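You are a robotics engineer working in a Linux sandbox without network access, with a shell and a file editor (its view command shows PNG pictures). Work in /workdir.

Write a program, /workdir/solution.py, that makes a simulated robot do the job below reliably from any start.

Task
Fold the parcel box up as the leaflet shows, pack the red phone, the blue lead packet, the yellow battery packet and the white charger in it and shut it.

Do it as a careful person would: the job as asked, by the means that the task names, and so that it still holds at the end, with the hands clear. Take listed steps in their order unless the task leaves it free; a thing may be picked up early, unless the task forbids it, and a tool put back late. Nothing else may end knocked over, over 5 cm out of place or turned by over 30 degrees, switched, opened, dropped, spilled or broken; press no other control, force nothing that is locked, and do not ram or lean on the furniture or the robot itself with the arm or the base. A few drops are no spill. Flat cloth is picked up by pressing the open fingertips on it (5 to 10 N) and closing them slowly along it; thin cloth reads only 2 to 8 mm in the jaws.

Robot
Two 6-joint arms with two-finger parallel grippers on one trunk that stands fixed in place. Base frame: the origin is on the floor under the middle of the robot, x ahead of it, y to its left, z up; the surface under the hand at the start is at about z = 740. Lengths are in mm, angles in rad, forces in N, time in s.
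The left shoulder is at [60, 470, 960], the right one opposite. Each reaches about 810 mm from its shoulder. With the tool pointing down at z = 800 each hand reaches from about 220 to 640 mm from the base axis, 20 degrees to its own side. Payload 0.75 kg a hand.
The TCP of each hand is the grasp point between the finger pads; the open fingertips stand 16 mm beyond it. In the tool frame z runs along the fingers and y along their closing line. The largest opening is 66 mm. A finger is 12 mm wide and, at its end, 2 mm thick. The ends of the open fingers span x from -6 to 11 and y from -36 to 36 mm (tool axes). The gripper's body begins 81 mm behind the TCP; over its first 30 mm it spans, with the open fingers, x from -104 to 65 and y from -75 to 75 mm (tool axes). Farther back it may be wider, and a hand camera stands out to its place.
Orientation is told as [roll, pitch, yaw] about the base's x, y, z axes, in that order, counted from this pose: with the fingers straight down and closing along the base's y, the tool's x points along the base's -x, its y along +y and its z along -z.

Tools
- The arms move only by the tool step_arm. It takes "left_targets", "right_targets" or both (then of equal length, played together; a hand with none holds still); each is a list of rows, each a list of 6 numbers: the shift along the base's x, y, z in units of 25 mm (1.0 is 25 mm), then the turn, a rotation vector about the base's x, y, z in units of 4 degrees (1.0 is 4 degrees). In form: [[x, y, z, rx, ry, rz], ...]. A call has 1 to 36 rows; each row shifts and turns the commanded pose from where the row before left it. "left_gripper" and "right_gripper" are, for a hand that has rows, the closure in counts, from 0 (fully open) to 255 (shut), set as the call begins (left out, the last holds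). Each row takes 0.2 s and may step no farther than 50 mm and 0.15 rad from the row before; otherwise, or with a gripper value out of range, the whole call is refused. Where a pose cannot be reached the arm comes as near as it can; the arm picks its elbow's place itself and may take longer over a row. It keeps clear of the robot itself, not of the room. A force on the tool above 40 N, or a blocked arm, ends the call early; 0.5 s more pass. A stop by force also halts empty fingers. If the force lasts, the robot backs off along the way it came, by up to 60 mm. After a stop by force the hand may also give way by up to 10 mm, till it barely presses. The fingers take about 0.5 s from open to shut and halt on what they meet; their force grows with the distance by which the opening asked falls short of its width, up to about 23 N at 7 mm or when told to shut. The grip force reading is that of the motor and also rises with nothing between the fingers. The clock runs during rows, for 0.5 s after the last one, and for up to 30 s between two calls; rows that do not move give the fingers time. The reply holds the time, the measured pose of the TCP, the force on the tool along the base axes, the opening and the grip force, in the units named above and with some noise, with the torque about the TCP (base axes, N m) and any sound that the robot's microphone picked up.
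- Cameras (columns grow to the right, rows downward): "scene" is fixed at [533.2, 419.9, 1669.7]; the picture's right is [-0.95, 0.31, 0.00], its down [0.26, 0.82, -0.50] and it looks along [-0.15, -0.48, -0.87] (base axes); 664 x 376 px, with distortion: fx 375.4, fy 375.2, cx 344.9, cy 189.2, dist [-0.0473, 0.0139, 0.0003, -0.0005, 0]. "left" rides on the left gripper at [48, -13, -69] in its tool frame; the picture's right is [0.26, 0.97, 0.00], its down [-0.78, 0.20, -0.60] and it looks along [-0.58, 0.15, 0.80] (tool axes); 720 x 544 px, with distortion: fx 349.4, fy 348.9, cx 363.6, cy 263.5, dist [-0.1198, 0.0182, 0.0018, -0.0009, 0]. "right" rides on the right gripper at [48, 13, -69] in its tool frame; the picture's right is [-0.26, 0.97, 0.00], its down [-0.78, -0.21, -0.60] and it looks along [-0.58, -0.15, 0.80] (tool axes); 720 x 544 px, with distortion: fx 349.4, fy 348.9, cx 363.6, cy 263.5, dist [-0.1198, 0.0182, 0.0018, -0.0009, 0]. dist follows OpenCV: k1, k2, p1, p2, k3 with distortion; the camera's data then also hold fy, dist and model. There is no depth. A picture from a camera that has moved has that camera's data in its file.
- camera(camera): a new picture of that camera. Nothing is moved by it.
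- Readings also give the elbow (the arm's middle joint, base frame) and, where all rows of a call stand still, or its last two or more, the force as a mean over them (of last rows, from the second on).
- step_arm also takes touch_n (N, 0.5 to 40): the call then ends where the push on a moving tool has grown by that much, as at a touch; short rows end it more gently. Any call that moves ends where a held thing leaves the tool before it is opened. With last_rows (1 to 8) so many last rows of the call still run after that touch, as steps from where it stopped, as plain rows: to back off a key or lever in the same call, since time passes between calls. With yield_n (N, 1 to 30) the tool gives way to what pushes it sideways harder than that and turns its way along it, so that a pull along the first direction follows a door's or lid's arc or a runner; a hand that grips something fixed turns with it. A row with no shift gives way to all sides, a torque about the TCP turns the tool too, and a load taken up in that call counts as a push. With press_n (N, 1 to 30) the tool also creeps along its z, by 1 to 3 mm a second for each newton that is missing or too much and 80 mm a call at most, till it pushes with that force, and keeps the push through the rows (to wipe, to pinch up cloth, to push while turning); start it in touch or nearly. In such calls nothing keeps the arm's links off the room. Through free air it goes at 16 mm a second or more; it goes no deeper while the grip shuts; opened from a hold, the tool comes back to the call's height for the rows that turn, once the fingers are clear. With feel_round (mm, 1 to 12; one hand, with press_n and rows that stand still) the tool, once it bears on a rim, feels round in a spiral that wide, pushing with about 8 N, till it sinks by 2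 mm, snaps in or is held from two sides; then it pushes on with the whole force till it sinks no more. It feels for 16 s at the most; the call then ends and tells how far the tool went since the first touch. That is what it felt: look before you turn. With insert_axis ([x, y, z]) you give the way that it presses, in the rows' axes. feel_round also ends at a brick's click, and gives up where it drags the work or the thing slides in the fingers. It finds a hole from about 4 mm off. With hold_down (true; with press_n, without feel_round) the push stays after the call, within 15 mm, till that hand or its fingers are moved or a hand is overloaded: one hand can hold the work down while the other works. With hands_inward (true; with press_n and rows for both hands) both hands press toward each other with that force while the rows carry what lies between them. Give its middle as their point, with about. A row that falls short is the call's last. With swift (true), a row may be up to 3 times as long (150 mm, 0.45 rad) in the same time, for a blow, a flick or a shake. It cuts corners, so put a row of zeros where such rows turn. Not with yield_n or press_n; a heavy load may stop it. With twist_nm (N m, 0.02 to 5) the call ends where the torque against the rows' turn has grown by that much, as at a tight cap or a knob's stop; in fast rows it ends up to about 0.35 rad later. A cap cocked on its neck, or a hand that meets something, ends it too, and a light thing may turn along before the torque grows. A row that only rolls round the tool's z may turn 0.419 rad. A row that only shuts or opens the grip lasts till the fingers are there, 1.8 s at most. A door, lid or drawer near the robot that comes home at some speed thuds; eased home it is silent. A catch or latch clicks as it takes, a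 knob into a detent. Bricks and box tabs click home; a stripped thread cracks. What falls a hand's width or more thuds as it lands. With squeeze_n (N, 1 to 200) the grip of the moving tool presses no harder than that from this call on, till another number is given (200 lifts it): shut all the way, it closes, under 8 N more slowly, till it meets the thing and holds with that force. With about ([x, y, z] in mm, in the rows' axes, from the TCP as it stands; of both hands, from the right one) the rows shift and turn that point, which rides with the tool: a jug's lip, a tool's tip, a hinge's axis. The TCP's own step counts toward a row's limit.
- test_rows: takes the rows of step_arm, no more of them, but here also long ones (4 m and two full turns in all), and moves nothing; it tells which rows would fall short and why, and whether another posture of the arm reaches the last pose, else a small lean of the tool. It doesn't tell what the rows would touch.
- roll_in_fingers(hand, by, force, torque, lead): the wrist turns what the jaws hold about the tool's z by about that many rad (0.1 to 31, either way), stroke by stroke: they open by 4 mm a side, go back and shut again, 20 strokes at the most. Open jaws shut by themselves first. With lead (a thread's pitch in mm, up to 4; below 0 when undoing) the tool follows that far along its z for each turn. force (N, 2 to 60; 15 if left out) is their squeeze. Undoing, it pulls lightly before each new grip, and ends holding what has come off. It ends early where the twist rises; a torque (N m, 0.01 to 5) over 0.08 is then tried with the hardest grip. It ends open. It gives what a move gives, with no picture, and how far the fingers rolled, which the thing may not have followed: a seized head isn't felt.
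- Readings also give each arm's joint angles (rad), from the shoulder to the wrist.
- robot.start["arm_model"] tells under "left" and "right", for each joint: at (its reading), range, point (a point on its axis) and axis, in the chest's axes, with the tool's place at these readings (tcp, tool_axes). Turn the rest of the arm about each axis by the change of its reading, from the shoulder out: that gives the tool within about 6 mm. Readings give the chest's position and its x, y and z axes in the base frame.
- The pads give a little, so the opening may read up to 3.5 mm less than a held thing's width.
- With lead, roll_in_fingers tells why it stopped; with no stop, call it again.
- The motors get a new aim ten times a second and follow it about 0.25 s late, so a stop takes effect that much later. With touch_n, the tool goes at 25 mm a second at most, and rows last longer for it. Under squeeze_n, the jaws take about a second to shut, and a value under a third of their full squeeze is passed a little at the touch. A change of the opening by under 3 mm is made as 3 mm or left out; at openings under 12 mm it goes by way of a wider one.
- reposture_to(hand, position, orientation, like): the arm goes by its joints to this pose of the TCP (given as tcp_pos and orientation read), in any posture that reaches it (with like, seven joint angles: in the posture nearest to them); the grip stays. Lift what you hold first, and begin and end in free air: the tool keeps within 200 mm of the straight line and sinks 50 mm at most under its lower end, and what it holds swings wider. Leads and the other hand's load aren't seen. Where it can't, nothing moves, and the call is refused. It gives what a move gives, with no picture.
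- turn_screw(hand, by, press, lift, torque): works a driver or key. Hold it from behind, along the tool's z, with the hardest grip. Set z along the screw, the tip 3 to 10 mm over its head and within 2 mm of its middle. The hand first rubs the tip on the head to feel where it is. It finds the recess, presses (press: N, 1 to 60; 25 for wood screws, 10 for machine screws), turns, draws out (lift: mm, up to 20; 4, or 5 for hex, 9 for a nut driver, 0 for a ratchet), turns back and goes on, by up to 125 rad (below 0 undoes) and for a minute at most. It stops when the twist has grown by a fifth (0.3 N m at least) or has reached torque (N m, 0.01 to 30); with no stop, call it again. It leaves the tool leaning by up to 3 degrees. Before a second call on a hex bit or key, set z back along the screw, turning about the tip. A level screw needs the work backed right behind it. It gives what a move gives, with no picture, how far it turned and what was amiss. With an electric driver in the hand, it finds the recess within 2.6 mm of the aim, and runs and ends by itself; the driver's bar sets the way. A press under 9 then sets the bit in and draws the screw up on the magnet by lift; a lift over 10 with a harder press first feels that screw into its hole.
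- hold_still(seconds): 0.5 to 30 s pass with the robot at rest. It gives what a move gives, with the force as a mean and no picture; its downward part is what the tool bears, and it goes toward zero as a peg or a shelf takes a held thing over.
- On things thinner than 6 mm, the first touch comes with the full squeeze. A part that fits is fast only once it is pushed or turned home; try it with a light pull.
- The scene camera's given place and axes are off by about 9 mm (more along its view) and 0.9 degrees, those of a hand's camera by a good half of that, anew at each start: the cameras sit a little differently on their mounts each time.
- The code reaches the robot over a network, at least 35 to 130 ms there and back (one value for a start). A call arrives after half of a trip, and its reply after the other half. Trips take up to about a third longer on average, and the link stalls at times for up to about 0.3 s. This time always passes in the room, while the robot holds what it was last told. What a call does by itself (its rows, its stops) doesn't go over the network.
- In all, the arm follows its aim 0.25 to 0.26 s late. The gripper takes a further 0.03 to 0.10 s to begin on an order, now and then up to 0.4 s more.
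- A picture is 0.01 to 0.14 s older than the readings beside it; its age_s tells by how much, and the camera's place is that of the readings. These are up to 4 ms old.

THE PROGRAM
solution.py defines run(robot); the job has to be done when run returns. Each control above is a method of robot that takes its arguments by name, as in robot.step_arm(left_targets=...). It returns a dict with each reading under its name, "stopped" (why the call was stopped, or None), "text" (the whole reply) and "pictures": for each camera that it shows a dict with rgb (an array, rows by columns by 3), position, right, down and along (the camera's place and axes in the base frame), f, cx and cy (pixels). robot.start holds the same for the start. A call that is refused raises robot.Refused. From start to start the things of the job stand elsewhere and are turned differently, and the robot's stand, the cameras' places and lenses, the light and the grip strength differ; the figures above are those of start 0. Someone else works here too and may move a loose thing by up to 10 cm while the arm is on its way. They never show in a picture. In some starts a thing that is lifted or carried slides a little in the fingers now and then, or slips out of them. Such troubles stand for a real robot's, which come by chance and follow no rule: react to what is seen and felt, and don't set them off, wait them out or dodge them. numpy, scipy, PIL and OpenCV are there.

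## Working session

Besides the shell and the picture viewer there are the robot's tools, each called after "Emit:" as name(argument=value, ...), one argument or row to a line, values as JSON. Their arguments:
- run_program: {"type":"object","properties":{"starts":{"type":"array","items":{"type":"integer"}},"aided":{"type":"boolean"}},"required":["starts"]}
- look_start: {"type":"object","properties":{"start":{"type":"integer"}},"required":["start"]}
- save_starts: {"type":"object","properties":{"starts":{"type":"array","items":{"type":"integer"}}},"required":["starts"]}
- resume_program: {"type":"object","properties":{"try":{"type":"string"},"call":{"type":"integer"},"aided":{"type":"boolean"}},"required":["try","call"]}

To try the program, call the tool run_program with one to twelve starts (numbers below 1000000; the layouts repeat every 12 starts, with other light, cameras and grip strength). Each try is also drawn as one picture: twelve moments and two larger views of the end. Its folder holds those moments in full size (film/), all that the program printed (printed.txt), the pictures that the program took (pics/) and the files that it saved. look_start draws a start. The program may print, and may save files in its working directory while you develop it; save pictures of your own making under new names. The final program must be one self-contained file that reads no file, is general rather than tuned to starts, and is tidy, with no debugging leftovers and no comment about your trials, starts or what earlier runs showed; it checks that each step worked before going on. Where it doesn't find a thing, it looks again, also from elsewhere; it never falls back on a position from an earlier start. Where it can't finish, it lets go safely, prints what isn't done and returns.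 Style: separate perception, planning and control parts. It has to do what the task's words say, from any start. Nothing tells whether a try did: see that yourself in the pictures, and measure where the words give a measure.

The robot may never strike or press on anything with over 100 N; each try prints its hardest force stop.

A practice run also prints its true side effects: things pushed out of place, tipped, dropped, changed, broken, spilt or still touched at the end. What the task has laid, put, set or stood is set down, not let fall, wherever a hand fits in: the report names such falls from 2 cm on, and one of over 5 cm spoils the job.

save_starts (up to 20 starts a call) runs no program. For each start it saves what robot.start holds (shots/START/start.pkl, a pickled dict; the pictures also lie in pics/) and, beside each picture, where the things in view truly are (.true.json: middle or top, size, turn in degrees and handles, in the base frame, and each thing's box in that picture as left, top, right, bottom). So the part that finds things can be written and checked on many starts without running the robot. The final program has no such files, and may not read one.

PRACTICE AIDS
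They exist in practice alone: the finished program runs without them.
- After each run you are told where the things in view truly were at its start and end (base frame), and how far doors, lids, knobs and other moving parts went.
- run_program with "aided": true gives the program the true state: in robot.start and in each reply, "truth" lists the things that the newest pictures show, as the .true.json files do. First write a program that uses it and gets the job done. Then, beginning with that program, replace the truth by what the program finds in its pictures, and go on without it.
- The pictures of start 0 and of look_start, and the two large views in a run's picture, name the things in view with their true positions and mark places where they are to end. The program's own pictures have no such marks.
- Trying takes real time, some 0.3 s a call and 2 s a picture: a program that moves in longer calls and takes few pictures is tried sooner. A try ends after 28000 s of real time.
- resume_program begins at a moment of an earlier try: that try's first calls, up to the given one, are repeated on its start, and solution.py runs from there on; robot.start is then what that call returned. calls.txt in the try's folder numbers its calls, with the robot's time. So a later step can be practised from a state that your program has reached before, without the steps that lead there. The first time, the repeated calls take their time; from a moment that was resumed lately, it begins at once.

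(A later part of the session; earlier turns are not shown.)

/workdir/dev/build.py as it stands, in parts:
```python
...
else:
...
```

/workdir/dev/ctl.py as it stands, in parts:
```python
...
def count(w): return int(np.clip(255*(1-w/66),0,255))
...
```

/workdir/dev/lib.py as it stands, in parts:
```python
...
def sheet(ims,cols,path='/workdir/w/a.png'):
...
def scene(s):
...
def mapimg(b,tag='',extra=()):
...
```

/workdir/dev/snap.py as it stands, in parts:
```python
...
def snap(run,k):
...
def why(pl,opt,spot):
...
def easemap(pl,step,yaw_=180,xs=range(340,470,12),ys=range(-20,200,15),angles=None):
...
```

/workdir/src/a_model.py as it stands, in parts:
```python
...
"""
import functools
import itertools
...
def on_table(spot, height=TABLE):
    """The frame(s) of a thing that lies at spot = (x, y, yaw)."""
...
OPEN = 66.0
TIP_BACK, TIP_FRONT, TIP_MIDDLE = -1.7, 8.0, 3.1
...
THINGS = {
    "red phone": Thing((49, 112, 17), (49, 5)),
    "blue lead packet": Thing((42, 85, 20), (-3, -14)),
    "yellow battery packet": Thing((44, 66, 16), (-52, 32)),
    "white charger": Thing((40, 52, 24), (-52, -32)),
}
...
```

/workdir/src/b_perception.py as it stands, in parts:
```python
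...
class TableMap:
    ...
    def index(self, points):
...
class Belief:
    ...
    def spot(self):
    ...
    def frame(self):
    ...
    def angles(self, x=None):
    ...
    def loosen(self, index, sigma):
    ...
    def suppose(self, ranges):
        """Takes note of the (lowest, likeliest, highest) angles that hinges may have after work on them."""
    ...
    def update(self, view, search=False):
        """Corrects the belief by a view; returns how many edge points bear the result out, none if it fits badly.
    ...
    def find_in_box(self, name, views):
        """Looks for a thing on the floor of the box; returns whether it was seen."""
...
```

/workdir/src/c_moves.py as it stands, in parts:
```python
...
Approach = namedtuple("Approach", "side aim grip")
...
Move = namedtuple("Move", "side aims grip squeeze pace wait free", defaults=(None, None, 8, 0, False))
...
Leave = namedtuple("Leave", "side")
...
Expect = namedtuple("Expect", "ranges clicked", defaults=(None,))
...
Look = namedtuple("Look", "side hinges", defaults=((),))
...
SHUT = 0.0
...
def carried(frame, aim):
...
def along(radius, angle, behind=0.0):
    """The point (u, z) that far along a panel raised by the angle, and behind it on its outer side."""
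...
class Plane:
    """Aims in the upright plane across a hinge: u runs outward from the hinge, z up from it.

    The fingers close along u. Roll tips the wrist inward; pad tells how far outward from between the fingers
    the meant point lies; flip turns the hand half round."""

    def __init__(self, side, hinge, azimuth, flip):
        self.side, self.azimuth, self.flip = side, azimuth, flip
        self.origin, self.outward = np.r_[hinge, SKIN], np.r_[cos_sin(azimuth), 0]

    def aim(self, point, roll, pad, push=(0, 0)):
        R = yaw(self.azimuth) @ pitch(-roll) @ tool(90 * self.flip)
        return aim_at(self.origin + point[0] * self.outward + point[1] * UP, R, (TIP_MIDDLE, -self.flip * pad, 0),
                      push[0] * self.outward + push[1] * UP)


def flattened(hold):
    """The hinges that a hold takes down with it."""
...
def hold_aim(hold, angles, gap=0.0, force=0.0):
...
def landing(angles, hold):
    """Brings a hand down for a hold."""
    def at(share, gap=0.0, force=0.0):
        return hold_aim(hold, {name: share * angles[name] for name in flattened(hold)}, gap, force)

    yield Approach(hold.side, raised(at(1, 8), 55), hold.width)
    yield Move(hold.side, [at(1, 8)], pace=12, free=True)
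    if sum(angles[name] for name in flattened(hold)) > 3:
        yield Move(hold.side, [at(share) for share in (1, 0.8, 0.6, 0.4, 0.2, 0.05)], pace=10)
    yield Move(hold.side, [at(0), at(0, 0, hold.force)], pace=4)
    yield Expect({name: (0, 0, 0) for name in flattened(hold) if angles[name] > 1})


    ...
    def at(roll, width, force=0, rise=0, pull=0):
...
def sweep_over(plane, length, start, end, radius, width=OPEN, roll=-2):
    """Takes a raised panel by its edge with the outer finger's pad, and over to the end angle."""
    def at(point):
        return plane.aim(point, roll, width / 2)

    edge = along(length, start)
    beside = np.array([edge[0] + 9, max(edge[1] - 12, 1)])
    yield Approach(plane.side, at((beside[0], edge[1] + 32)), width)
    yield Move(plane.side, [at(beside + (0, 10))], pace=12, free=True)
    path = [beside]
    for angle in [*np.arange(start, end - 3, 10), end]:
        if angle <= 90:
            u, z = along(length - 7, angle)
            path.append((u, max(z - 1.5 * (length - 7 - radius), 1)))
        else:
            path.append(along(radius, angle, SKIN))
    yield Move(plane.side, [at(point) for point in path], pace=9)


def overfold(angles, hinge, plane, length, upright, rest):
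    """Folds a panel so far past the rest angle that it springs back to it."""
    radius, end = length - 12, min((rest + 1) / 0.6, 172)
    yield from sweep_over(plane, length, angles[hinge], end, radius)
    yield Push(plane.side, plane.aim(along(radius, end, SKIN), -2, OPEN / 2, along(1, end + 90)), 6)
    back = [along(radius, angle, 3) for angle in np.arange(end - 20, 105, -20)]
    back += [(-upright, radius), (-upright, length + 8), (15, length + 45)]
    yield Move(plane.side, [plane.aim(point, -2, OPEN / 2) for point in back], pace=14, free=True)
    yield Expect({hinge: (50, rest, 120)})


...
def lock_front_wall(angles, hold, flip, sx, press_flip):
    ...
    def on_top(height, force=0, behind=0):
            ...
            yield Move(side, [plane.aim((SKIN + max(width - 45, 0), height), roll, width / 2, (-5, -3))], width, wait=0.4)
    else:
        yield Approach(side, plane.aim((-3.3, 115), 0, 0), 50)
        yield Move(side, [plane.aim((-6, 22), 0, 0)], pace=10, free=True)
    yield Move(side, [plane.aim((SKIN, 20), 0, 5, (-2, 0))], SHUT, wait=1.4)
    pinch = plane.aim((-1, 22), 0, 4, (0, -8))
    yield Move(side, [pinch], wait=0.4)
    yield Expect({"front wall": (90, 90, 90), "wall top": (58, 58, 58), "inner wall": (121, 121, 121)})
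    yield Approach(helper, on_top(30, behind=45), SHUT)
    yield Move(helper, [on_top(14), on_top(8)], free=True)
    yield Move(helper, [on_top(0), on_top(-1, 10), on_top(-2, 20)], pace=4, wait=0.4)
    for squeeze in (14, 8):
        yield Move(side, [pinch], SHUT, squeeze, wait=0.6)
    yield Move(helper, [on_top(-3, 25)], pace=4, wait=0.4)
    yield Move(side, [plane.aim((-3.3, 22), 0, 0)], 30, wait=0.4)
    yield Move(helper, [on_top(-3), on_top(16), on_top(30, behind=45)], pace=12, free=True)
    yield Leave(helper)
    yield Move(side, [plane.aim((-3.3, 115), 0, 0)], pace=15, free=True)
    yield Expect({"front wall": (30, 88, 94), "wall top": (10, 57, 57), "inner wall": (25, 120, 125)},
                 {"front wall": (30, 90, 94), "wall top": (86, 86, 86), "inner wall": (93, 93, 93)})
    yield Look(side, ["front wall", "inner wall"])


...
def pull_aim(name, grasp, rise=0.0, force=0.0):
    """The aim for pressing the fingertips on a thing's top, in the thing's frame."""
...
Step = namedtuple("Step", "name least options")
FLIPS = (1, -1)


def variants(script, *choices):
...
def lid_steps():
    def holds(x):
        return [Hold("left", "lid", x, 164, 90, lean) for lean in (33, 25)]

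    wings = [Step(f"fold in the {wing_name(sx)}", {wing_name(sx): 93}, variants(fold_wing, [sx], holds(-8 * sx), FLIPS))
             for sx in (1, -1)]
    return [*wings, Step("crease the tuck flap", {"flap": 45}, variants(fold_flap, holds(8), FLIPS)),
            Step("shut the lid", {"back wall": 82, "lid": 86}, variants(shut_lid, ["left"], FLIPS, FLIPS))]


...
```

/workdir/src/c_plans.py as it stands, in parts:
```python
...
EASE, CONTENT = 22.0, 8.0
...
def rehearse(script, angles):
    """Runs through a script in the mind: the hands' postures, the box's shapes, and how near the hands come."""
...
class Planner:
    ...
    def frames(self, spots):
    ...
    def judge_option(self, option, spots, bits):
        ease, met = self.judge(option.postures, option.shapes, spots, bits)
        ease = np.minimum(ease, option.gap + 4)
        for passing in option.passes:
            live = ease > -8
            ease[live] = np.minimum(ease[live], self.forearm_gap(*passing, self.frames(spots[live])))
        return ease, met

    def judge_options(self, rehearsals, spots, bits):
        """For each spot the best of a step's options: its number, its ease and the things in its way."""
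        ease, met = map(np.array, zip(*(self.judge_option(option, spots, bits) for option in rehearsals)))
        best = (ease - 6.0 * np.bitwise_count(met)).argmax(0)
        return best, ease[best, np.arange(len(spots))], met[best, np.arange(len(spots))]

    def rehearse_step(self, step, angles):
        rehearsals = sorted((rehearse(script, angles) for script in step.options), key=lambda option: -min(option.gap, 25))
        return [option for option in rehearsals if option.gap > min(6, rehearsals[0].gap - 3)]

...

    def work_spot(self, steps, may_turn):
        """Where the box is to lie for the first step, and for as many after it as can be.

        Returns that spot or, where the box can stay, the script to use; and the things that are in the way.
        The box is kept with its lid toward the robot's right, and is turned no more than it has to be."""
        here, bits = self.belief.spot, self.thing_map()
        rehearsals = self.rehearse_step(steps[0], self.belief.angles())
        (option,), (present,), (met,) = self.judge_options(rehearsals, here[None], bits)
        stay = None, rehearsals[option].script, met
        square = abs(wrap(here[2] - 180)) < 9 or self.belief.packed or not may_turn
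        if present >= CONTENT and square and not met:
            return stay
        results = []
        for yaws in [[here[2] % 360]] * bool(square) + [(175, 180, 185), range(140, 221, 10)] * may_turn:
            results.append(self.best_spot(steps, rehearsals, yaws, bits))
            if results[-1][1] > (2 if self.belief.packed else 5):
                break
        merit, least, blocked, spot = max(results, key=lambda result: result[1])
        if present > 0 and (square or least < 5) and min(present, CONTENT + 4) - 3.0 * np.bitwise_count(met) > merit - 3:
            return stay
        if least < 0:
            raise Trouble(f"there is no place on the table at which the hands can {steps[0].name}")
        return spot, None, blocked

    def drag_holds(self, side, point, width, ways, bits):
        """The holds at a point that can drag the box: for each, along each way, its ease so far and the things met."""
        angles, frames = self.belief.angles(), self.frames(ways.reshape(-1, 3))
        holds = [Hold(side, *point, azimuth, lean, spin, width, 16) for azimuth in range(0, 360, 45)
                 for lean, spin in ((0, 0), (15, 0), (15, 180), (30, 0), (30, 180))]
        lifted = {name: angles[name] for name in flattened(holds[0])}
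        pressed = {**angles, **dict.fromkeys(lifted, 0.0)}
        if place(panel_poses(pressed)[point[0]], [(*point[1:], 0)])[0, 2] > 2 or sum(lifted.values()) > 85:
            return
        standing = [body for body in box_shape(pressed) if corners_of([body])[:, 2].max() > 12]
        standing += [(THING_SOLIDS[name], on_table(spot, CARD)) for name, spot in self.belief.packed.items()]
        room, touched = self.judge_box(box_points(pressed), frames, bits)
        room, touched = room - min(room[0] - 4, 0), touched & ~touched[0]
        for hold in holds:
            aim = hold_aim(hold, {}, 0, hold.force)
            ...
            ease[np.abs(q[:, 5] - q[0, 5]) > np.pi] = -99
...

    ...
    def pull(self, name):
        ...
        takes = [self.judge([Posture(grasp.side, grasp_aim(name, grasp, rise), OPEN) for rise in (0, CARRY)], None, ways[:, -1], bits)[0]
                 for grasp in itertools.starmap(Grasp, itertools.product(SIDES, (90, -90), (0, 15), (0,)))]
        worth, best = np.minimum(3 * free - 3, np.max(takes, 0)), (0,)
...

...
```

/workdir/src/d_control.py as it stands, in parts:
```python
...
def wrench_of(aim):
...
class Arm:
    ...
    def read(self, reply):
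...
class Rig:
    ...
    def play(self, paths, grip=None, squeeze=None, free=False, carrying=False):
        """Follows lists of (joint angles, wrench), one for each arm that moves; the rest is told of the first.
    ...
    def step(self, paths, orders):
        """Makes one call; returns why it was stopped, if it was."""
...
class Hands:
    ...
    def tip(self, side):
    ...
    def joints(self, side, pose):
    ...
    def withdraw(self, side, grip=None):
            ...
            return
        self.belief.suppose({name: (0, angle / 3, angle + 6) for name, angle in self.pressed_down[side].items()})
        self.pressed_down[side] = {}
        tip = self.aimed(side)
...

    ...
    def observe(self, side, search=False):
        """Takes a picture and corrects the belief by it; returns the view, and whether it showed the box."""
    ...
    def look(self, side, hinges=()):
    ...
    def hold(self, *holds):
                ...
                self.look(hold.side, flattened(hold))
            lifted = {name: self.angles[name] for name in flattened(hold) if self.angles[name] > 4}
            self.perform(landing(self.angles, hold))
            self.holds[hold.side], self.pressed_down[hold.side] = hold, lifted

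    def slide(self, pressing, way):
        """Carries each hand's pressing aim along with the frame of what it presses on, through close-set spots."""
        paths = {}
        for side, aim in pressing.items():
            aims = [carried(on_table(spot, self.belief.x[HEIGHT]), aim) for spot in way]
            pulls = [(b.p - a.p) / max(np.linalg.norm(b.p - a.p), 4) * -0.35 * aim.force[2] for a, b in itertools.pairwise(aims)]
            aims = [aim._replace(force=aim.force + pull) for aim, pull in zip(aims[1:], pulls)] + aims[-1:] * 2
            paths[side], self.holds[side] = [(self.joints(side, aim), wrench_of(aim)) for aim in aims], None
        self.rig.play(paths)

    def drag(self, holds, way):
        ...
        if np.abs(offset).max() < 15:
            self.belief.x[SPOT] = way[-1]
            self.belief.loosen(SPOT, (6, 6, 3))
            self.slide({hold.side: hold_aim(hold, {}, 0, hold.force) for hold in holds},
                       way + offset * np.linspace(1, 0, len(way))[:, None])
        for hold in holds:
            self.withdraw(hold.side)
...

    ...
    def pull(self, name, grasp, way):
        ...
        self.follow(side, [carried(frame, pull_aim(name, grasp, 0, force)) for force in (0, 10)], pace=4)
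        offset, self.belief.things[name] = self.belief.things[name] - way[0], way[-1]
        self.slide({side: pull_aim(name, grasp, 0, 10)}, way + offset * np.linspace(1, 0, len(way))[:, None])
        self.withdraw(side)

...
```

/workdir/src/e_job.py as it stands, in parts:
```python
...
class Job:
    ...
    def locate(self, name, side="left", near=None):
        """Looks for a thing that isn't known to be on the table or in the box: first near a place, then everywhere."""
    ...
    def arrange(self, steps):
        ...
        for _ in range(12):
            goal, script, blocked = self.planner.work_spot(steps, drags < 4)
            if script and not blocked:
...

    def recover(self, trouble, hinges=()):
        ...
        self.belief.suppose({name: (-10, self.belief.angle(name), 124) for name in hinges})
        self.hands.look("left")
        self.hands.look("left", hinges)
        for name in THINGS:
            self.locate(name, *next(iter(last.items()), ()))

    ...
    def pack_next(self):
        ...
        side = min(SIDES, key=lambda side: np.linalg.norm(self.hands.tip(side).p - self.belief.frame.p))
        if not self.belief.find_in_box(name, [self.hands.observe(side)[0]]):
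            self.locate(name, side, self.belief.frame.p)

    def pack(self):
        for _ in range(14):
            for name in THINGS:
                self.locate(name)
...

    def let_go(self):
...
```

View /workdir/w/a.png

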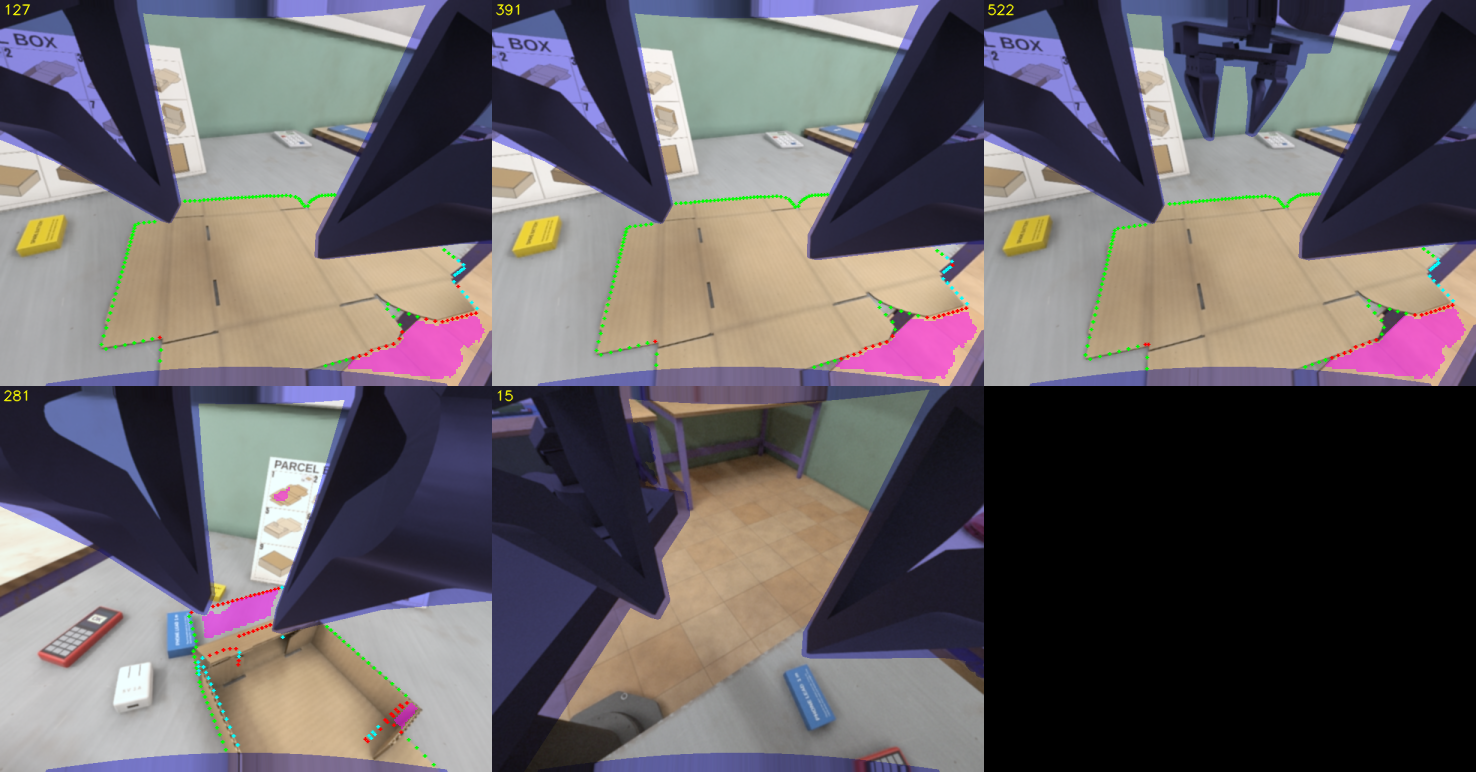

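```bash
cd /workdir && python - <<'EOF'
def edit(p,*pairs):
    s=open(p).read()
    for a,b in pairs:
        assert s.count(a)==1,(p,a,s.count(a))
        s=s.replace(a,b)
    open(p,'w').write(s)
edit('src/c_moves.py',
('''    the meant point lies; flip turns the hand half round."""''','''    the meant point lies; flip turns the hand about its fingers by that many quarter turns, about one either way."""'''),
("(TIP_MIDDLE, -self.flip * pad, 0),","(TIP_MIDDLE, -np.sign(self.flip) * pad, 0),"),
('''    edge = along(length, start)
    beside = np.array([edge[0] + 9, max(edge[1] - 12, 1)])
    yield Approach(plane.side, at((beside[0], edge[1] + 32)), width)
''','''    height, start = along(length, start)[1], start if start > 45 else min(start, 12)
    edge = along(length, start)
    beside = np.array([edge[0] + 9, max(edge[1] - 12, 1)])
    yield Approach(plane.side, at((beside[0], height + 32)), width)
'''),
("    yield Expect({hinge: (50, rest, 120)})","    yield Expect({hinge: (min(angles[hinge], 70) - 20, rest, 120)})"),
('''    yield Approach(helper, on_top(30, behind=45), SHUT)
    yield Move(helper, [on_top(14), on_top(8)], free=True)
    yield Move(helper, [on_top(0), on_top(-1, 10), on_top(-2, 20)], pace=4, wait=0.4)
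    for squeeze in (14, 8):
        yield Move(side, [pinch], SHUT, squeeze, wait=0.6)
    yield Move(helper, [on_top(-3, 25)], pace=4, wait=0.4)
    yield Move(side, [plane.aim((-3.3, 22), 0, 0)], 30, wait=0.4)
    yield Move(helper, [on_top(-3), on_top(16), on_top(30, behind=45)], pace=12, free=True)
    yield Leave(helper)
    yield Move(side, [plane.aim((-3.3, 115), 0, 0)], pace=15, free=True)
    yield Expect({"front wall": (30, 88, 94), "wall top": (10, 57, 57), "inner wall": (25, 120, 125)},
                 {"front wall": (30, 90, 94), "wall top": (86, 86, 86), "inner wall": (93, 93, 93)})
    yield Look(side, ["front wall", "inner wall"])
''','''    for force in (22, 25, 27):
        yield Approach(helper, on_top(30, behind=45), SHUT)
        yield Move(helper, [on_top(14), on_top(8)], free=True)
        yield Move(helper, [on_top(0), on_top(-1, 10), on_top(-2, force)], pace=4, wait=0.4)
        for squeeze in (12, 7, 4, 2, 12, 3):
            if angles["wall top"] < 80:
                yield Move(side, [pinch], SHUT, squeeze, wait=0.6)
                yield Expect({}, {"wall top": (86, 86, 86), "inner wall": (93, 93, 93)})
        if angles["wall top"] > 80:
            yield Move(helper, [on_top(-3, force)], pace=4, wait=0.4)
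            yield Move(side, [plane.aim((-3.3, 22), 0, 0)], 30, wait=0.4)
        else:
            yield Move(side, [pinch], SHUT, wait=0.8)
        yield Move(helper, [on_top(-3), on_top(16), on_top(30, behind=45)], pace=12, free=True)
        if angles["wall top"] > 80:
            yield Leave(helper)
            yield Move(side, [plane.aim((-3.3, 115), 0, 0)], pace=15, free=True)
            yield Expect({"front wall": (30, 90, 94)})
            break
    else:
        yield from landing(angles, hold)
        yield Move(side, [plane.aim(point, 0, 0) for point in ((10, 30), (25, 70), (25, 150))], OPEN, pace=10, free=True)
        yield Expect({"front wall": (30, 51, 94), "wall top": (10, 38, 60), "inner wall": (25, 64, 125)})
    yield Look(side, ["front wall", "wall top", "inner wall"])
'''),
("""[sx], holds(-8 * sx), FLIPS))""","""[sx], holds(-8 * sx), SKEWED))"""),
("FLIPS = (1, -1)\n","FLIPS = (1, -1)\nSKEWED = (1, -1, 0.9, -0.9, 1.1, -1.1)\n"),
('''    yield Expect({name: (0, 0, 0) for name in flattened(hold) if angles[name] > 1})
''','''    yield Expect({name: (0, 0, 0) for name in flattened(hold) if angles[name] > 1})
'''),
)
edit('src/c_plans.py',
('''        ease = np.minimum(ease, option.gap + 4)
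''',''),
('''        best = (ease - 6.0 * np.bitwise_count(met)).argmax(0)
''','''        cramp = np.array([[0.3 * max(18 - option.gap, 0) + 0.2 * k] for k, option in enumerate(rehearsals)])
        best = (ease - cramp - 6.0 * np.bitwise_count(met)).argmax(0)
'''),
('''        rehearsals = sorted((rehearse(script, angles) for script in step.options), key=lambda option: -min(option.gap, 25))
        return [option for option in rehearsals if option.gap > min(6, rehearsals[0].gap - 3)]''',
'''        rehearsals = [rehearse(script, angles) for script in step.options]
        widest = max(option.gap for option in rehearsals)
        return [option for option in rehearsals if option.gap > min(6, widest - 3)]'''),
('''    def work_spot(self, steps, may_turn):''','''    def work_spot(self, steps, drags):'''),
('''        The box is kept with its lid toward the robot's right, and is turned no more than it has to be."""
''','''        The box is kept with its lid toward the robot's right, and is turned no more than it has to be.
        The more drags there have been for this step, the less is asked of the spot."""
        may_turn = drags < 4
'''),
('''        if present >= CONTENT and square and not met:
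''','''        if present >= max(CONTENT - 4 * drags, -3) and square and not met:
'''),
('''        if least < 0:
''','''        if least < -3:
'''),
("width, 16) for azimuth in range(0, 360, 45)","width, force) for azimuth in range(0, 360, 45)"),
('''        angles, frames = self.belief.angles(), self.frames(ways.reshape(-1, 3))
''','''        angles, frames, force = self.belief.angles(), self.frames(ways.reshape(-1, 3)), 12 + len(self.belief.packed) / 2
'''),
("(90, -90), (0, 15), (0,)))]","(90, -90), (0, 15, 30), (0, 180)))]"),
)
edit('src/d_control.py',
('''        paths = {}
        for side, aim in pressing.items():
            aims = [carried(on_table(spot, self.belief.x[HEIGHT]), aim) for spot in way]
            pulls = [(b.p - a.p) / max(np.linalg.norm(b.p - a.p), 4) * -0.35 * aim.force[2] for a, b in itertools.pairwise(aims)]
            aims = [aim._replace(force=aim.force + pull) for aim, pull in zip(aims[1:], pulls)] + aims[-1:] * 2
            paths[side], self.holds[side] = [(self.joints(side, aim), wrench_of(aim)) for aim in aims], None
        self.rig.play(paths)
''','''        def path(side, aims):
            pulls = [(b.p - a.p) / max(np.linalg.norm(b.p - a.p), 3) * -0.45 * b.force[2] for a, b in itertools.pairwise(aims)]
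            points = [(self.joints(side, aim), wrench_of(aim._replace(force=aim.force + pull))) for aim, pull in zip(aims[1:], pulls)]
            return points + points[-1:] * 2

        courses = {side: [carried(on_table(spot, self.belief.x[HEIGHT]), aim) for spot in way] for side, aim in pressing.items()}
        legs = courses
        self.holds.update(dict.fromkeys(pressing))
        with contextlib.suppress(Stopped):
            for _ in range(2):
                self.rig.play({side: path(side, aims) for side, aims in legs.items()})
                lags = {side: (aims[-1].p - self.tip(side).p) * [1, 1, 0] for side, aims in courses.items()}
                if max(map(np.linalg.norm, lags.values())) < 3:
                    break
                legs = {side: [aims[-1], aims[-1]._replace(p=aims[-1].p + lags[side])] for side, aims in courses.items()}
        misses = sum(np.linalg.norm([aim.p - self.tip(side).p for aim in aims], axis=1) for side, aims in courses.items())
        return way[misses.argmin()]
'''),
('''through close-set spots."""''','''through close-set spots.

        Returns the spot that was reached."""'''),
('''            self.belief.x[SPOT] = way[-1]
            self.belief.loosen(SPOT, (6, 6, 3))
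            self.slide({hold.side: hold_aim(hold, {}, 0, hold.force) for hold in holds},
                       way + offset * np.linspace(1, 0, len(way))[:, None])
''','''            self.belief.loosen(SPOT, (6, 6, 3))
            self.belief.x[SPOT] = self.slide({hold.side: hold_aim(hold, {}, 0, hold.force) for hold in holds},
                                             way + offset * np.linspace(1, 0, len(way))[:, None])
'''),
('''        offset, self.belief.things[name] = self.belief.things[name] - way[0], way[-1]
        self.slide({side: pull_aim(name, grasp, 0, 10)}, way + offset * np.linspace(1, 0, len(way))[:, None])
''','''        way = way + (self.belief.things[name] - way[0]) * np.linspace(1, 0, len(way))[:, None]
        self.belief.things[name] = self.slide({side: pull_aim(name, grasp, 0, 10)}, way)
'''),
('''            lifted = {name: self.angles[name] for name in flattened(hold) if self.angles[name] > 4}
''','''            lifted = {name: self.angles[name] for name in ("back wall", "lid") if flattened(hold) and self.angles[name] > 4}
'''),
('''        self.belief.suppose({name: (0, angle / 3, angle + 6) for name, angle in self.pressed_down[side].items()})
''','''        self.belief.suppose({name: (-1, angle * (0.1 if name == "back wall" else 0.6), angle + 6)
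                             for name, angle in self.pressed_down[side].items()})
'''),
)
edit('src/a_model.py',("import functools","import contextlib\nimport functools"))
edit('src/e_job.py',
("self.planner.work_spot(steps, drags < 4)","self.planner.work_spot(steps, drags)"),
('''        self.hands.look("left")
        self.hands.look("left", hinges)
''','''        with contextlib.suppress(Trouble):
            self.hands.look("left")
            self.hands.look("left", hinges)
        if any(name in self.belief.unsure for name in hinges):
            self.hands.look("right", hinges)
'''),
('''        if not self.belief.find_in_box(name, [self.hands.observe(side)[0]]):
            self.locate(name, side, self.belief.frame.p)
''','''        self.belief.packed[name] = np.r_[THINGS[name].berth, 0]
        if not self.belief.find_in_box(name, [self.hands.observe(side)[0]]):
            del self.belief.packed[name]
            self.locate(name, side, self.belief.frame.p)
'''),
)
EOF
cat w/p5.py | cut -c1-200; cat w/p3.py | cut -c1-200
```

```text
exec(open('/workdir/dev/lib.py').read())
ims=[]
for s in map(int,sys.argv[1:]):
    D,V=views_of('051',s); b=Belief(); b.x,b.P=pickle.load(open(f'w/belief{s}.pkl','rb')); T=truth0(s)
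    for e in D:
        for t in e['truth'] or []: T.setdefault(t['name'],t)
    t0=time.time(); off=b.spot[:2]-T['parcel box']['centre'][:2]; b.map_table(V); o=[]
    for name in THINGS:
        tr=T[name]
        if b.find_on_table(name,V): r=b.things[name]; o.append('%.0f,%.0f,%.0f'%(*(r[:2]-tr['centre'][:2]-off),wrap(2*(r[2]-tr['yaw']))/2))
        else: o.append('none')
    b.map_table(V); print(s,o,'t %.1f'%(time.time()-t0),flush=True)
    pickle.dump((b.x,b.P,b.things,vars(b.table)),open(f'w/scene{s}.pkl','wb'))
exec(open('/workdir/dev/lib.py').read())
ims=[]
for s in map(int,sys.argv[1:]):
    D,V=views_of('051',s); b=Belief(); t0=time.time()
    for v in V[:2]: b.fit_fingers(v)
    n=b.find_blank(V); T=truth0(s); tr=T['parcel box']
    print(s,'n %.0f'%n,b.spot-[*tr['centre'][:2],0]-[0,0,tr['yaw']%360],b.x[HEIGHT].round(1),'t %.1f'%(time.time()-t0),[ '%d/%d'%(x[1][x[0].on_table].sum(),x[0].on_table.sum()) for x in (b.support(v,b
    pickle.dump((b.x,b.P),open(f'w/belief{s}.pkl','wb'))
```

```bash
cd /workdir && export OMP_NUM_THREADS=1 OPENBLAS_NUM_THREADS=1; (python w/p5.py 0 1 2 3 4 5 & python w/p5.py 6 7 8 9 10 11; wait) | cut -c1-90; (python dev/dry2.py 0 1 2 3 4 5 > w/d1.txt 2>&1 & python dev/dry2.py 6 7 8 9 10 11 > w/d2.txt 2>&1; wait); cat w/d1.txt w/d2.txt | cut -c1-150; python - <<'EOF'
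exec(open('/workdir/dev/lib.py').read())
sheet([mapimg(scene(s),str(s)) for s in range(12)],3)
EOF
```

```text
6 ['-0,-3,-0', '5,-0,-1', '1,-2,-0', '1,-0,-3'] t 5.4
0 ['2,-2,0', '-1,-0,0', '-2,1,-1', '-1,-0,0'] t 6.2
1 ['-3,0,2', '-5,0,1', '-3,0,-2', '-6,1,0'] t 4.7
7 ['-4,-9,3', '-3,0,0', '-5,2,-1', '-3,-0,0'] t 5.6
2 ['0,0,-0', '1,0,0', '1,-3,0', '-1,-1,0'] t 4.3
8 ['-2,-3,-2', '-1,1,0', '-4,-4,2', '-3,-2,0'] t 6.7
3 ['-4,-3,0', '-5,-1,1', '-3,-0,1', '-8,-1,0'] t 4.4
9 ['-3,-1,0', '-3,1,0', '-1,2,2', '-4,0,2'] t 5.2
4 ['1,-0,-1', '3,0,-0', '2,-1,0', '-1,-2,-0'] t 4.8
10 ['-0,-3,0', '0,-0,0', '-1,-2,1', '-1,-1,-0'] t 8.2
5 ['2,-0,-0', '2,1,1', '4,-7,-2', '2,-1,0'] t 8.5
11 ['-1,-0,0', '-0,-1,1', '-1,0,-2', '-3,0,-0'] t 6.5
== 0 [ 300. -148.  115.] calls 370 rows 4352 pics 89 t38
  pull red phone ('left', 200, 35, 0) [638. 121. 116.] -> [608. 104.  86.]
  aside red phone [638. 121. 116.] -> [680. 260.  90.]
  aside blue lead packet [549. 208.  30.] -> [660. 360.  90.]
  aside yellow battery packet [ 607. -122.  151.] -> [ 300. -480.    0.]
  aside white charger [527.  48.  28.] -> [560. 260.   0.]
  drag l front wall60,-110 az225 l15 s0 + r left side-130,0 az225 l30 s0 -> [433.  -2. 172.]
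  drag r base60,0 az180 l0 s0 -> [380. -55. 172.]
  drag l base0,0 az90 l15 s180 -> [428.  35. 172.]
  drag l base60,0 az0 l0 s0 -> [404. -40. 172.]
  drag r base0,0 az45 l0 s0 -> [392.   5. 172.]
  drag r back wall60,115 az90 l0 s0 -> [464. 110. 172.]
  drag l back wall60,115 az90 l0 s0 -> [452.  95. 172.]
  drag r back wall60,115 az90 l0 s0 -> [380.  20. 172.]
== 1 [442. -50. 190.] calls 291 rows 3249 pics 78 t23
  drag l inner wall60,-170 az270 l0 s0 + r lid0,170 az270 l0 s0 -> [ 416. -130.  185.]
  drag r base60,0 az0 l0 s0 -> [440. -10. 185.]
  drag r back wall-60,115 az90 l0 s0 -> [416.  20. 185.]
  drag r back wall60,115 az90 l0 s0 -> [392.  80. 185.]
fold in the left wing t1 gap/room [ 5. 51.]
shut the lid t1 gap/room [-4.5 65. ]
== 2 [356. -37. 162.] calls 340 rows 3776 pics 86 t41
  aside red phone [319. 237.  72.] -> [340. 500.  90.]
  aside yellow battery packet [575. 292.  94.] -> [600. 320.  60.]
  aside white charger [442. 218. 138.] -> [520. 420. 150.]
  drag l base60,0 az225 l0 s0 + r lid-60,250 az270 l0 s0 -> [428. 110. 185.]
  drag r back wall60,115 az90 l0 s0 -> [ 416. -145.  185.]
  drag r base60,0 az0 l0 s0 -> [428. -10. 185.]
  drag r back wall-60,115 az90 l0 s0 -> [416.  20. 185.]
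  drag r back wall60,115 az90 l0 s0 -> [416. 110. 185.]
  drag l back wall60,115 az270 l0 s0 -> [380.  80. 185.]
shut the lid t2 gap/room [-4.5 60.7]
== 3 [ 404. -123.  206.] calls 318 rows 3448 pics 83 t32
  drag l front wall60,-110 az180 l0 s0 + r lid0,170 az270 l0 s0 -> [ 428. -130.  180.]
  aside red phone [285. 128.  68.] -> [320. 340. 120.]
  aside yellow battery packet [459. 171. 153.] -> [460. 400. 120.]
  drag r base0,0 az180 l0 s0 -> [416. -10. 180.]
  drag r base-60,0 az180 l15 s180 -> [392.   5. 180.]
  drag r back wall60,115 az90 l0 s0 -> [416.  95. 180.]
fold in the right wing t3 gap/room [ 5. 18.]
  drag l back wall60,115 az90 l0 s0 -> [392.  80. 180.]
== 4 [417. -31. 153.] calls 294 rows 3340 pics 78 t26
  drag l inner wall60,-170 az225 l0 s0 + r lid0,170 az270 l0 s0 -> [ 416. -130.  185.]
  drag r base0,0 az270 l0 s0 -> [428. -25. 185.]
  drag r back wall-60,115 az90 l0 s0 -> [416.  20. 185.]
  drag r back wall60,115 az90 l0 s0 -> [392.  80. 185.]
shut the lid t2 gap/room [-4.5 65. ]
== 5 [ 349. -114.  190.] calls 332 rows 3626 pics 86 t35
  aside yellow battery packet [460. 106.  34.] -> [480. 180.  60.]
  drag l inner wall-60,-170 az180 l15 s0 + r back wall-60,115 az270 l0 s0 -> [ 428. -100.  180.]
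  drag r base0,0 az270 l0 s0 -> [ 404. -115.  180.]
  aside red phone [319. 161.  78.] -> [520. 300.  60.]
  aside yellow battery packet [480. 180.  60.] -> [600. 380.  60.]
  drag r base0,0 az0 l0 s0 -> [416. -10. 180.]
  drag r base-60,0 az180 l15 s180 -> [392.   5. 180.]
  drag r back wall60,115 az90 l0 s0 -> [416.  95. 180.]
fold in the right wing t4 gap/room [ 5. 18.]
  drag r back wall60,115 az90 l0 s0 -> [404.  65. 180.]
== 6 [ 348. -172.  182.] calls 309 rows 3430 pics 79 t29
  drag r base0,0 az270 l0 s0 -> [ 428. -130.  182.]
  aside red phone [325. 131. 112.] -> [560. 280.  90.]
  aside yellow battery packet [516. 135.  78.] -> [560. 400.  60.]
  drag r base60,0 az0 l0 s0 -> [428. -10. 182.]
  drag r back wall-60,115 az90 l0 s0 -> [404.  20. 182.]
  drag r back wall60,115 az90 l0 s0 -> [404.  80. 182.]
fold in the right wing t4 gap/room [ 5.  14.9]
shut the lid t1 gap/room [-4.5 65.9]
== 7 [380.  -5. 188.] calls 289 rows 3227 pics 78 t23
  drag r base0,0 az270 l0 s0 -> [ 428. -130.  188.]
  drag r base0,0 az270 l0 s0 -> [ 392. -175.  188.]
  drag r base0,0 az270 l0 s0 -> [428. -25. 188.]
  drag r back wall-60,115 az90 l0 s0 -> [404.   5. 188.]
  drag r back wall60,115 az90 l0 s0 -> [380.  65. 188.]
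shut the lid t1 gap/room [-4.5 62.2]
== 8 [ 385. -166.  166.] calls 344 rows 3842 pics 86 t37
  aside red phone [424.  98.  76.] -> [600. 360.  60.]
  aside blue lead packet [431. 278.  22.] -> [300. 420.   0.]
  pull yellow battery packet ('left', 160, 15, 0) [567. 117. 138.] -> [507. 117. 138.]
  aside yellow battery packet [567. 117. 138.] -> [440. 400.  90.]
  aside white charger [278. 235.  38.] -> [660. 220. 270.]
  drag l inner wall60,-170 az225 l0 s0 + r lid0,170 az270 l0 s0 -> [428. 125. 180.]
  drag l base60,0 az0 l0 s0 -> [416. -10. 180.]
  drag r base-60,0 az180 l15 s180 -> [392.   5. 180.]
  drag r back wall60,115 az90 l0 s0 -> [416.  95. 180.]
fold in the right wing t3 gap/room [ 5. 18.]
fold in the left wing t1 gap/room [ 5. 16.]
  drag r back wall60,115 az90 l0 s0 -> [404.  65. 180.]
== 9 [439. -56. 178.] calls 303 rows 3407 pics 80 t29
  drag r base0,0 az270 l0 s0 -> [ 416. -130.  178.]
  aside red phone [356. 245.  60.] -> [340. 300.   0.]
  drag r base0,0 az0 l0 s0 -> [416. -10. 178.]
  drag r back wall-60,115 az90 l0 s0 -> [404.  20. 178.]
  drag r back wall60,115 az90 l0 s0 -> [428.  95. 178.]
  drag r back wall60,115 az90 l0 s0 -> [404.  65. 178.]
== 10 [ 450. -157.  210.] calls 307 rows 3313 pics 82 t27
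  drag l inner wall60,-170 az180 l0 s0 + r lid0,170 az270 l0 s0 -> [ 428. -130.  180.]
  aside red phone [377. 120.  84.] -> [380. 380.  90.]
  drag r base0,0 az270 l0 s0 -> [416. -25. 180.]
  drag r base-60,0 az180 l15 s180 -> [392.   5. 180.]
  drag r back wall60,115 az90 l0 s0 -> [416.  95. 180.]
fold in the right wing t3 gap/room [ 5. 18.]
  drag l back wall60,115 az90 l0 s0 -> [392.  80. 180.]
== 11 [ 430. -115.  178.] calls 315 rows 3466 pics 80 t31
  drag r base0,0 az270 l0 s0 -> [ 404. -130.  178.]
  aside red phone [401. 222.  88.] -> [400. 280.  90.]
  aside yellow battery packet [575. 162. -12.] -> [420. 400.   0.]
  drag r base0,0 az270 l0 s0 -> [416. -10. 178.]
  drag r base-60,0 az180 l15 s180 -> [392.   5. 178.]
  drag r back wall60,115 az90 l0 s0 -> [440. 125. 178.]
  drag r back wall60,115 az90 l0 s0 -> [416.  65. 178.]
shut the lid t2 gap/room [-4.5 58.7]
```

View /workdir/w/a.png

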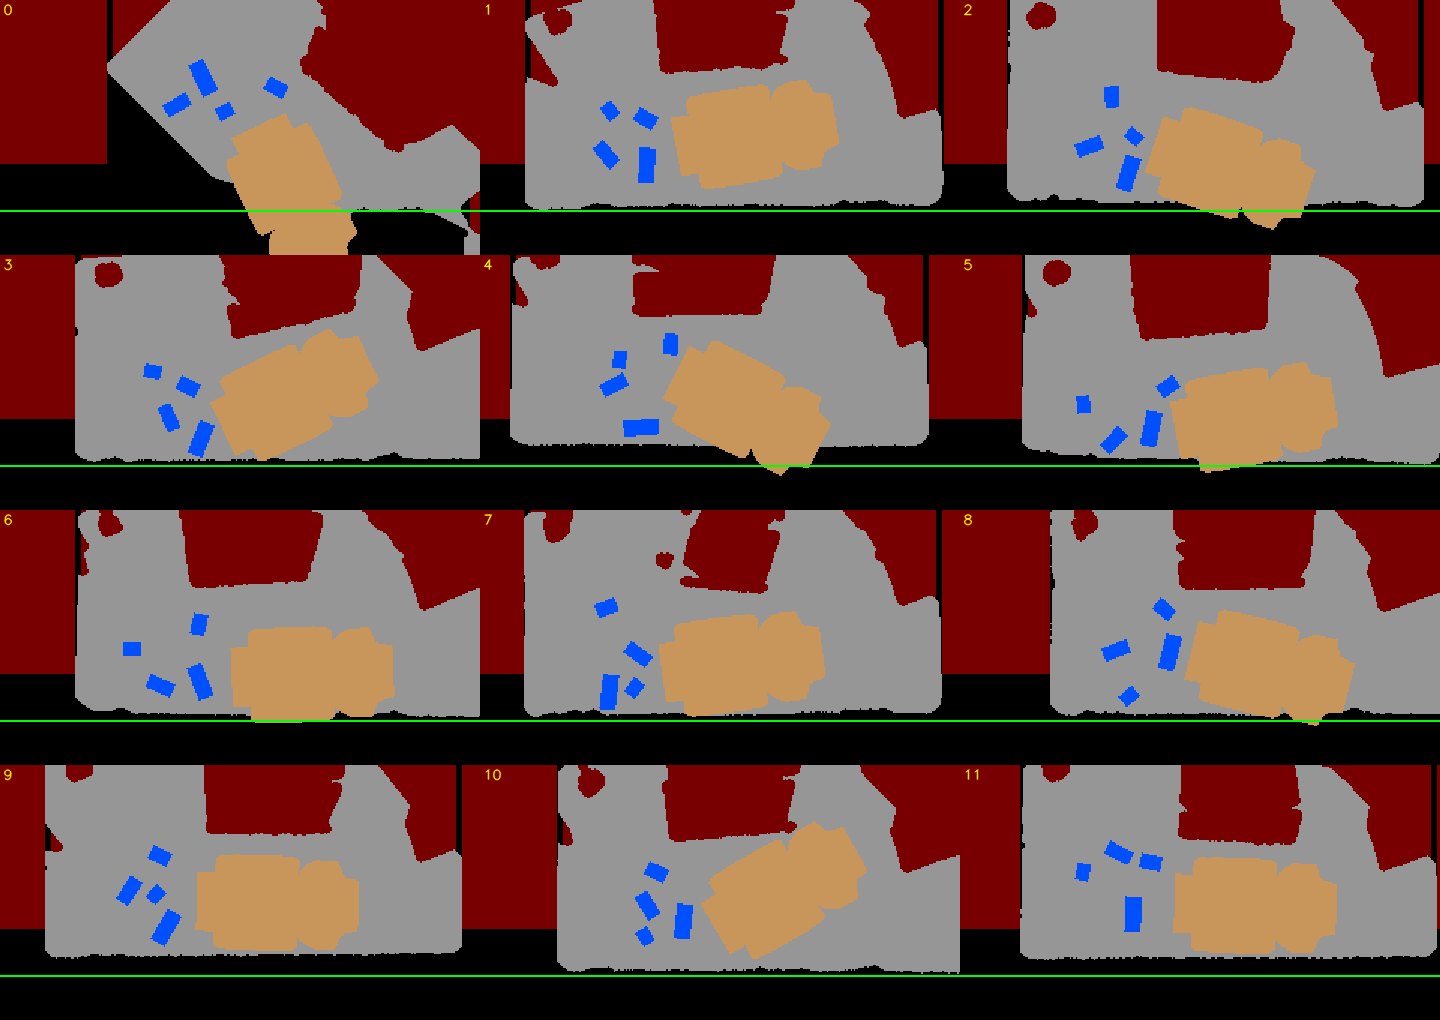

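```bash
cd /workdir && cat > w/t1.py <<'EOF'
exec(open('/workdir/dev/snap.py').read())
b,pl=snap('055_start7',13)
A=b.angles(); A.update({'right wing':101,'left wing':101,'flap':60,'lid':4,'back wall':0})
for sc in CLOSING[3].options:
    r=rehearse(sc,A); print(sc.__defaults__,round(r.gap,1),why(pl,r,(400,80,180)))
for yw in (175,180,186): easemap(pl,CLOSING[3],yw,angles=A,xs=range(364,460,12),ys=range(20,170,15))
A.update({'left wing':0,'flap':16})
easemap(pl,CLOSING[1],180,angles=A,xs=range(364,460,12),ys=range(20,170,15))
EOF
python w/t1.py
```

```text
(('left', 1, 1),) 45.0 [(17.3, 'r9 stretch'), (34.4, 'r9 q4'), (39.4, 'r8 stretch'), (49.0, 'gap')]
(('left', 1, -1),) 45.0 [(-14.9, 'r0 q5'), (-9.8, 'r1 q5'), (-3.3, 'r2 q5'), (-3.2, 'r20 q5')]
(('left', -1, 1),) 45.0 [(1.0, 'l28 q5'), (7.5, 'l29 q5'), (17.3, 'r9 stretch'), (25.0, 'l27 q5')]
(('left', -1, -1),) 45.0 [(-14.9, 'r0 q5'), (-9.8, 'r1 q5'), (-3.3, 'r2 q5'), (-3.2, 'r20 q5')]
       20   35   50   65   80   95  110  125  140  155
364     22   22   22   22   22   22   22   11   -1    .
376     22   22   22   22   22   22   16    5    .    .
388     22   22   22   22   22   21   10   -2    .    .
400     22   22   22   22   22   14    3    .    .    .
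412     17   22   22   22   18    7   -4    .    .    .
424     13   20   22   21   10   -0    .    .    .    .
436      6   12   22   13    3    .    .    .    .    .
448     -2    9   15    6   -5    .    .    .    .    .
shut the lid best [364.  20. 175.] 0 [(42.1, 'box'), (45.0, 'l23 stretch'), (49.0, 'gap'), (54.3, 'l21 q5')]
       20   35   50   65   80   95  110  125  140  155
364     22   22   22   22   22   22   16    5    .    .
376     22   22   22   22   22   20    9   -2    .    .
388     22   22   22   22   22   14    3    .    .    .
400     22   22   22   22   17    7   -4    .    .    .
412     22   22   22   20   10   -1    .    .    .    .
424     15   22   22   13    3    .    .    .    .    .
436      7   18   15    5   -5    .    .    .    .    .
448     -1   10    7   -3    .    .    .    .    .    .
shut the lid best [364.  20. 180.] 0 [(40.9, 'l21 q5'), (43.6, 'l11 q5'), (46.5, 'l23 stretch'), (47.5, 'l12 q5')]
       20   35   50   65   80   95  110  125  140  155
364     22   22   20   19   17   16    7   -5    .    .
376     22   22   22   22   21   11   -0    .    .    .
388     22   22   22   22   14    4    .    .    .    .
400     22   22   22   17    7   -4    .    .    .    .
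412     22   22   20   10   -1    .    .    .    .    .
424     16   21   12    2    .    .    .    .    .    .
436      8   13    4   -6    .    .    .    .    .    .
448      1    5   -5    .    .    .    .    .    .    .
shut the lid best [364.  20. 186.] 0 [(24.4, 'l21 q5'), (27.9, 'l11 q5'), (32.5, 'l12 q5'), (44.3, 'l10 q5')]
       20   35   50   65   80   95  110  125  140  155
364      .    .  -18  -14  -10   -6   -3    1    4    7
376    -17  -13   -9   -5   -2    1    4    7   10   13
388    -14   -3    0    3    6    9   12   14   13    4
400      .   -6    6   12   14   17   17   13    4   -3
412      .  -16    0   11   14   11    7    4   -4    .
424      .    .   -8    1    6    1    1   -5    .    .
436      .    .  -20   -7  -10  -11  -14    .    .    .
448      .    .    .  -12  -19  -19    .    .    .    .
fold in the left wing best [400.  95. 180.] 1 [(10.4, 'gap'), (16.6, 'r7 q5'), (21.0, 'r4 room'), (21.0, 'r5 room')]
```

```bash
cd /workdir && cat > dev/ed.py <<'EOF'
def edit(p,*pairs):
    p='/workdir/src/'+p; s=open(p).read()
    for a,b in pairs:
        assert s.count(a)==1,(p,a,s.count(a))
        s=s.replace(a,b)
    open(p,'w').write(s)
def between(p,a,b,new):
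    p='/workdir/src/'+p; s=open(p).read(); i=s.index(a); j=s.index(b,i+1); open(p,'w').write(s[:i]+new+s[j:])
EOF
cat > dev/lg.py <<'EOF'
"""compact log: lg.py RUN_startS [from [to]] [-t] (t: without tip lines)"""
import sys,re
a=[x for x in sys.argv[2:] if x!='-t']; lo=int(a[0]) if a else 0; hi=int(a[1]) if len(a)>1 else 9999; n=0
for l in open(f'/workdir/runs/{sys.argv[1]}/log.txt'):
    m=re.search(r'#(\d+)',l); n=int(m.group(1)) if m else n
    if not lo<=n<=hi or l.startswith('  ') or '-t' in sys.argv and re.match(r'#\d+   ',l): continue
    l=re.sub(r' (rs|ls|rbe|lbe|rfe|lfe|fw)=(8[6-9]|9[0-4])(\((8[5-9]|9[0-5])\))?(?= |$)| wt=8[56](\(8\d\))?| iw=9[34](\(9\d\))?(?= |$)','',l.rstrip())
    l=re.sub(r'array|(?<=\d)\.(?=[ \],])| ff\[0\. 0\. 0\.\]|; the comm.*|\(the read.*','',l).replace('-0 ','0 ').replace('-0]','0]'); l=re.sub(r'\[ +','[',re.sub(' +',' ',l)); print(l[:170])
EOF
python - <<'EOF'
exec(open('/workdir/dev/ed.py').read())
edit('c_moves.py',('''    for _ in range(2):
        if angles["back wall"] + angles["lid"] < 18:
''','''    yield Leave(side)
    yield Look(backer, ["back wall", "lid"])
    for _ in range(2):
        if angles["back wall"] + angles["lid"] < 18:
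'''))
edit('e_job.py',('''    def pack(self):
''','''    def pack(self):
        self.let_go()
'''))
EOF
python dev/build.py dev 'fix=False,most=3,calls=200,resume=("055_start7",13)'; grep -c . runs/055_start7/calls.txt
```

```text
425
```

Emit:
resume_program(
  try="055_start7",
  call=393,
  aided=true,
)

```text
start 7: the program ran to its end; ended at 1173 s after 114 calls; force stops 0; side effects: none; picture: runs/056_start7/film.png
truly, at the start (base frame, mm): parcel box middle [374.0, -13.0, 741.0], turned -173.0 degrees; red phone middle [289.0, 369.0, 748.0], turned -99.0 degrees; parcel box inside top [375.0, -14.0, 743.0], turned -173.0 degrees; blue lead packet middle [414.0, 263.0, 750.0], turned 144.0 degrees; yellow battery packet middle [570.0, 366.0, 748.0], turned 21.0 degrees; white charger middle [302.0, 276.0, 752.0], turned 53.0 degrees; parcel box right side middle [246.0, -28.0, 741.0], turned to 0.0 degrees (shut 90.0, open 0.0); parcel box right front ear middle [233.0, 79.0, 741.0], turned to -0.0 degrees (shut 90.0, open 0.0); parcel box front wall middle [361.0, 96.0, 741.0], turned to -0.0 degrees (shut 90.0, open 0.0); parcel box wall top middle [358.0, 127.0, 741.0], turned to -0.0 degrees (shut 90.0, open 0.0); parcel box right back ear middle [259.0, -135.0, 741.0], turned to 0.0 degrees (shut 90.0, open 0.0); parcel box inner wall middle [354.0, 157.0, 741.0], turned to -0.0 degrees (shut 90.0, open 0.0); parcel box back wall middle [387.0, -121.0, 741.0], turned to -0.0 degrees (shut 90.0, open 0.0); parcel box left side middle [503.0, 3.0, 741.0], turned to 0.0 degrees (shut 90.0, open 0.0); parcel box left front ear middle [490.0, 110.0, 741.0], turned to -0.0 degrees (shut 90.0, open 0.0); parcel box right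 lid wing middle [283.0, -242.0, 741.0], turned to 0.0 degrees (shut 90.0, open 0.0)
truly, at the end (base frame, mm): parcel box middle [390.0, 37.0, 741.0], turned 175.0 degrees; red phone middle [342.0, 36.0, 751.0], turned -5.0 degrees; parcel box inside top [390.0, 35.0, 743.0], turned 175.0 degrees; blue lead packet middle [390.0, 50.0, 753.0], turned 174.0 degrees; yellow battery packet middle [441.0, 2.0, 751.0], turned 178.0 degrees; white charger middle [447.0, 63.0, 755.0], turned 176.0 degrees; parcel box lid flap middle [367.0, -258.0, 804.0], turned to 50.1 degrees (shut 90.0, open 0.0); parcel box right lid wing middle [281.0, -165.0, 786.0], turned to 100.7 degrees (shut 90.0, open 0.0); parcel box lid middle [374.0, -174.0, 765.0], turned to 7.3 degrees (shut 90.0, open 0.0); parcel box left lid wing middle [467.0, -179.0, 786.0], turned to 101.1 degrees (shut 90.0, open 0.0)
truly, parts that move: parcel box right side turns from 90 (shut) to 0 (open) degrees: 0 at the start, 0 to 89.7 on the way, 89.2 at the end; parcel box right front ear turns from 90 (shut) to 0 (open) degrees: -0 at the start, -0 to 89.6 on the way, 89.6 at the end; parcel box front wall turns from 90 (shut) to 0 (open) degrees: -0 at the start, -0 to 89.5 on the way, 89.5 at the end; parcel box wall top turns from 90 (shut) to 0 (open) degrees: -0 at the start, -0 to 85.8 on the way, 85.3 at the end; parcel box right back ear turns from 90 (shut) to 0 (open) degrees: 0 at the start, 0 to 90.1 on the way, 89.9 at the end; parcel box inner wall turns from 90 (shut) to 0 (open) degrees: -0 at the start, -0 to 94 on the way, 94 at the end; parcel box back wall turns from 90 (shut) to 0 (open) degrees: -0 at the start, -0.2 to 41.4 on the way, 6.1 at the end; parcel box left side turns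 from 90 (shut) to 0 (open) degrees: 0 at the start, 0 to 90.7 on the way, 89 at the end
Trying again: the lid does not come up.
Trying again: the lid does not come up.
Trying again: the lid does not come up.
FAILED in 15 RuntimeError('too much trouble')
```

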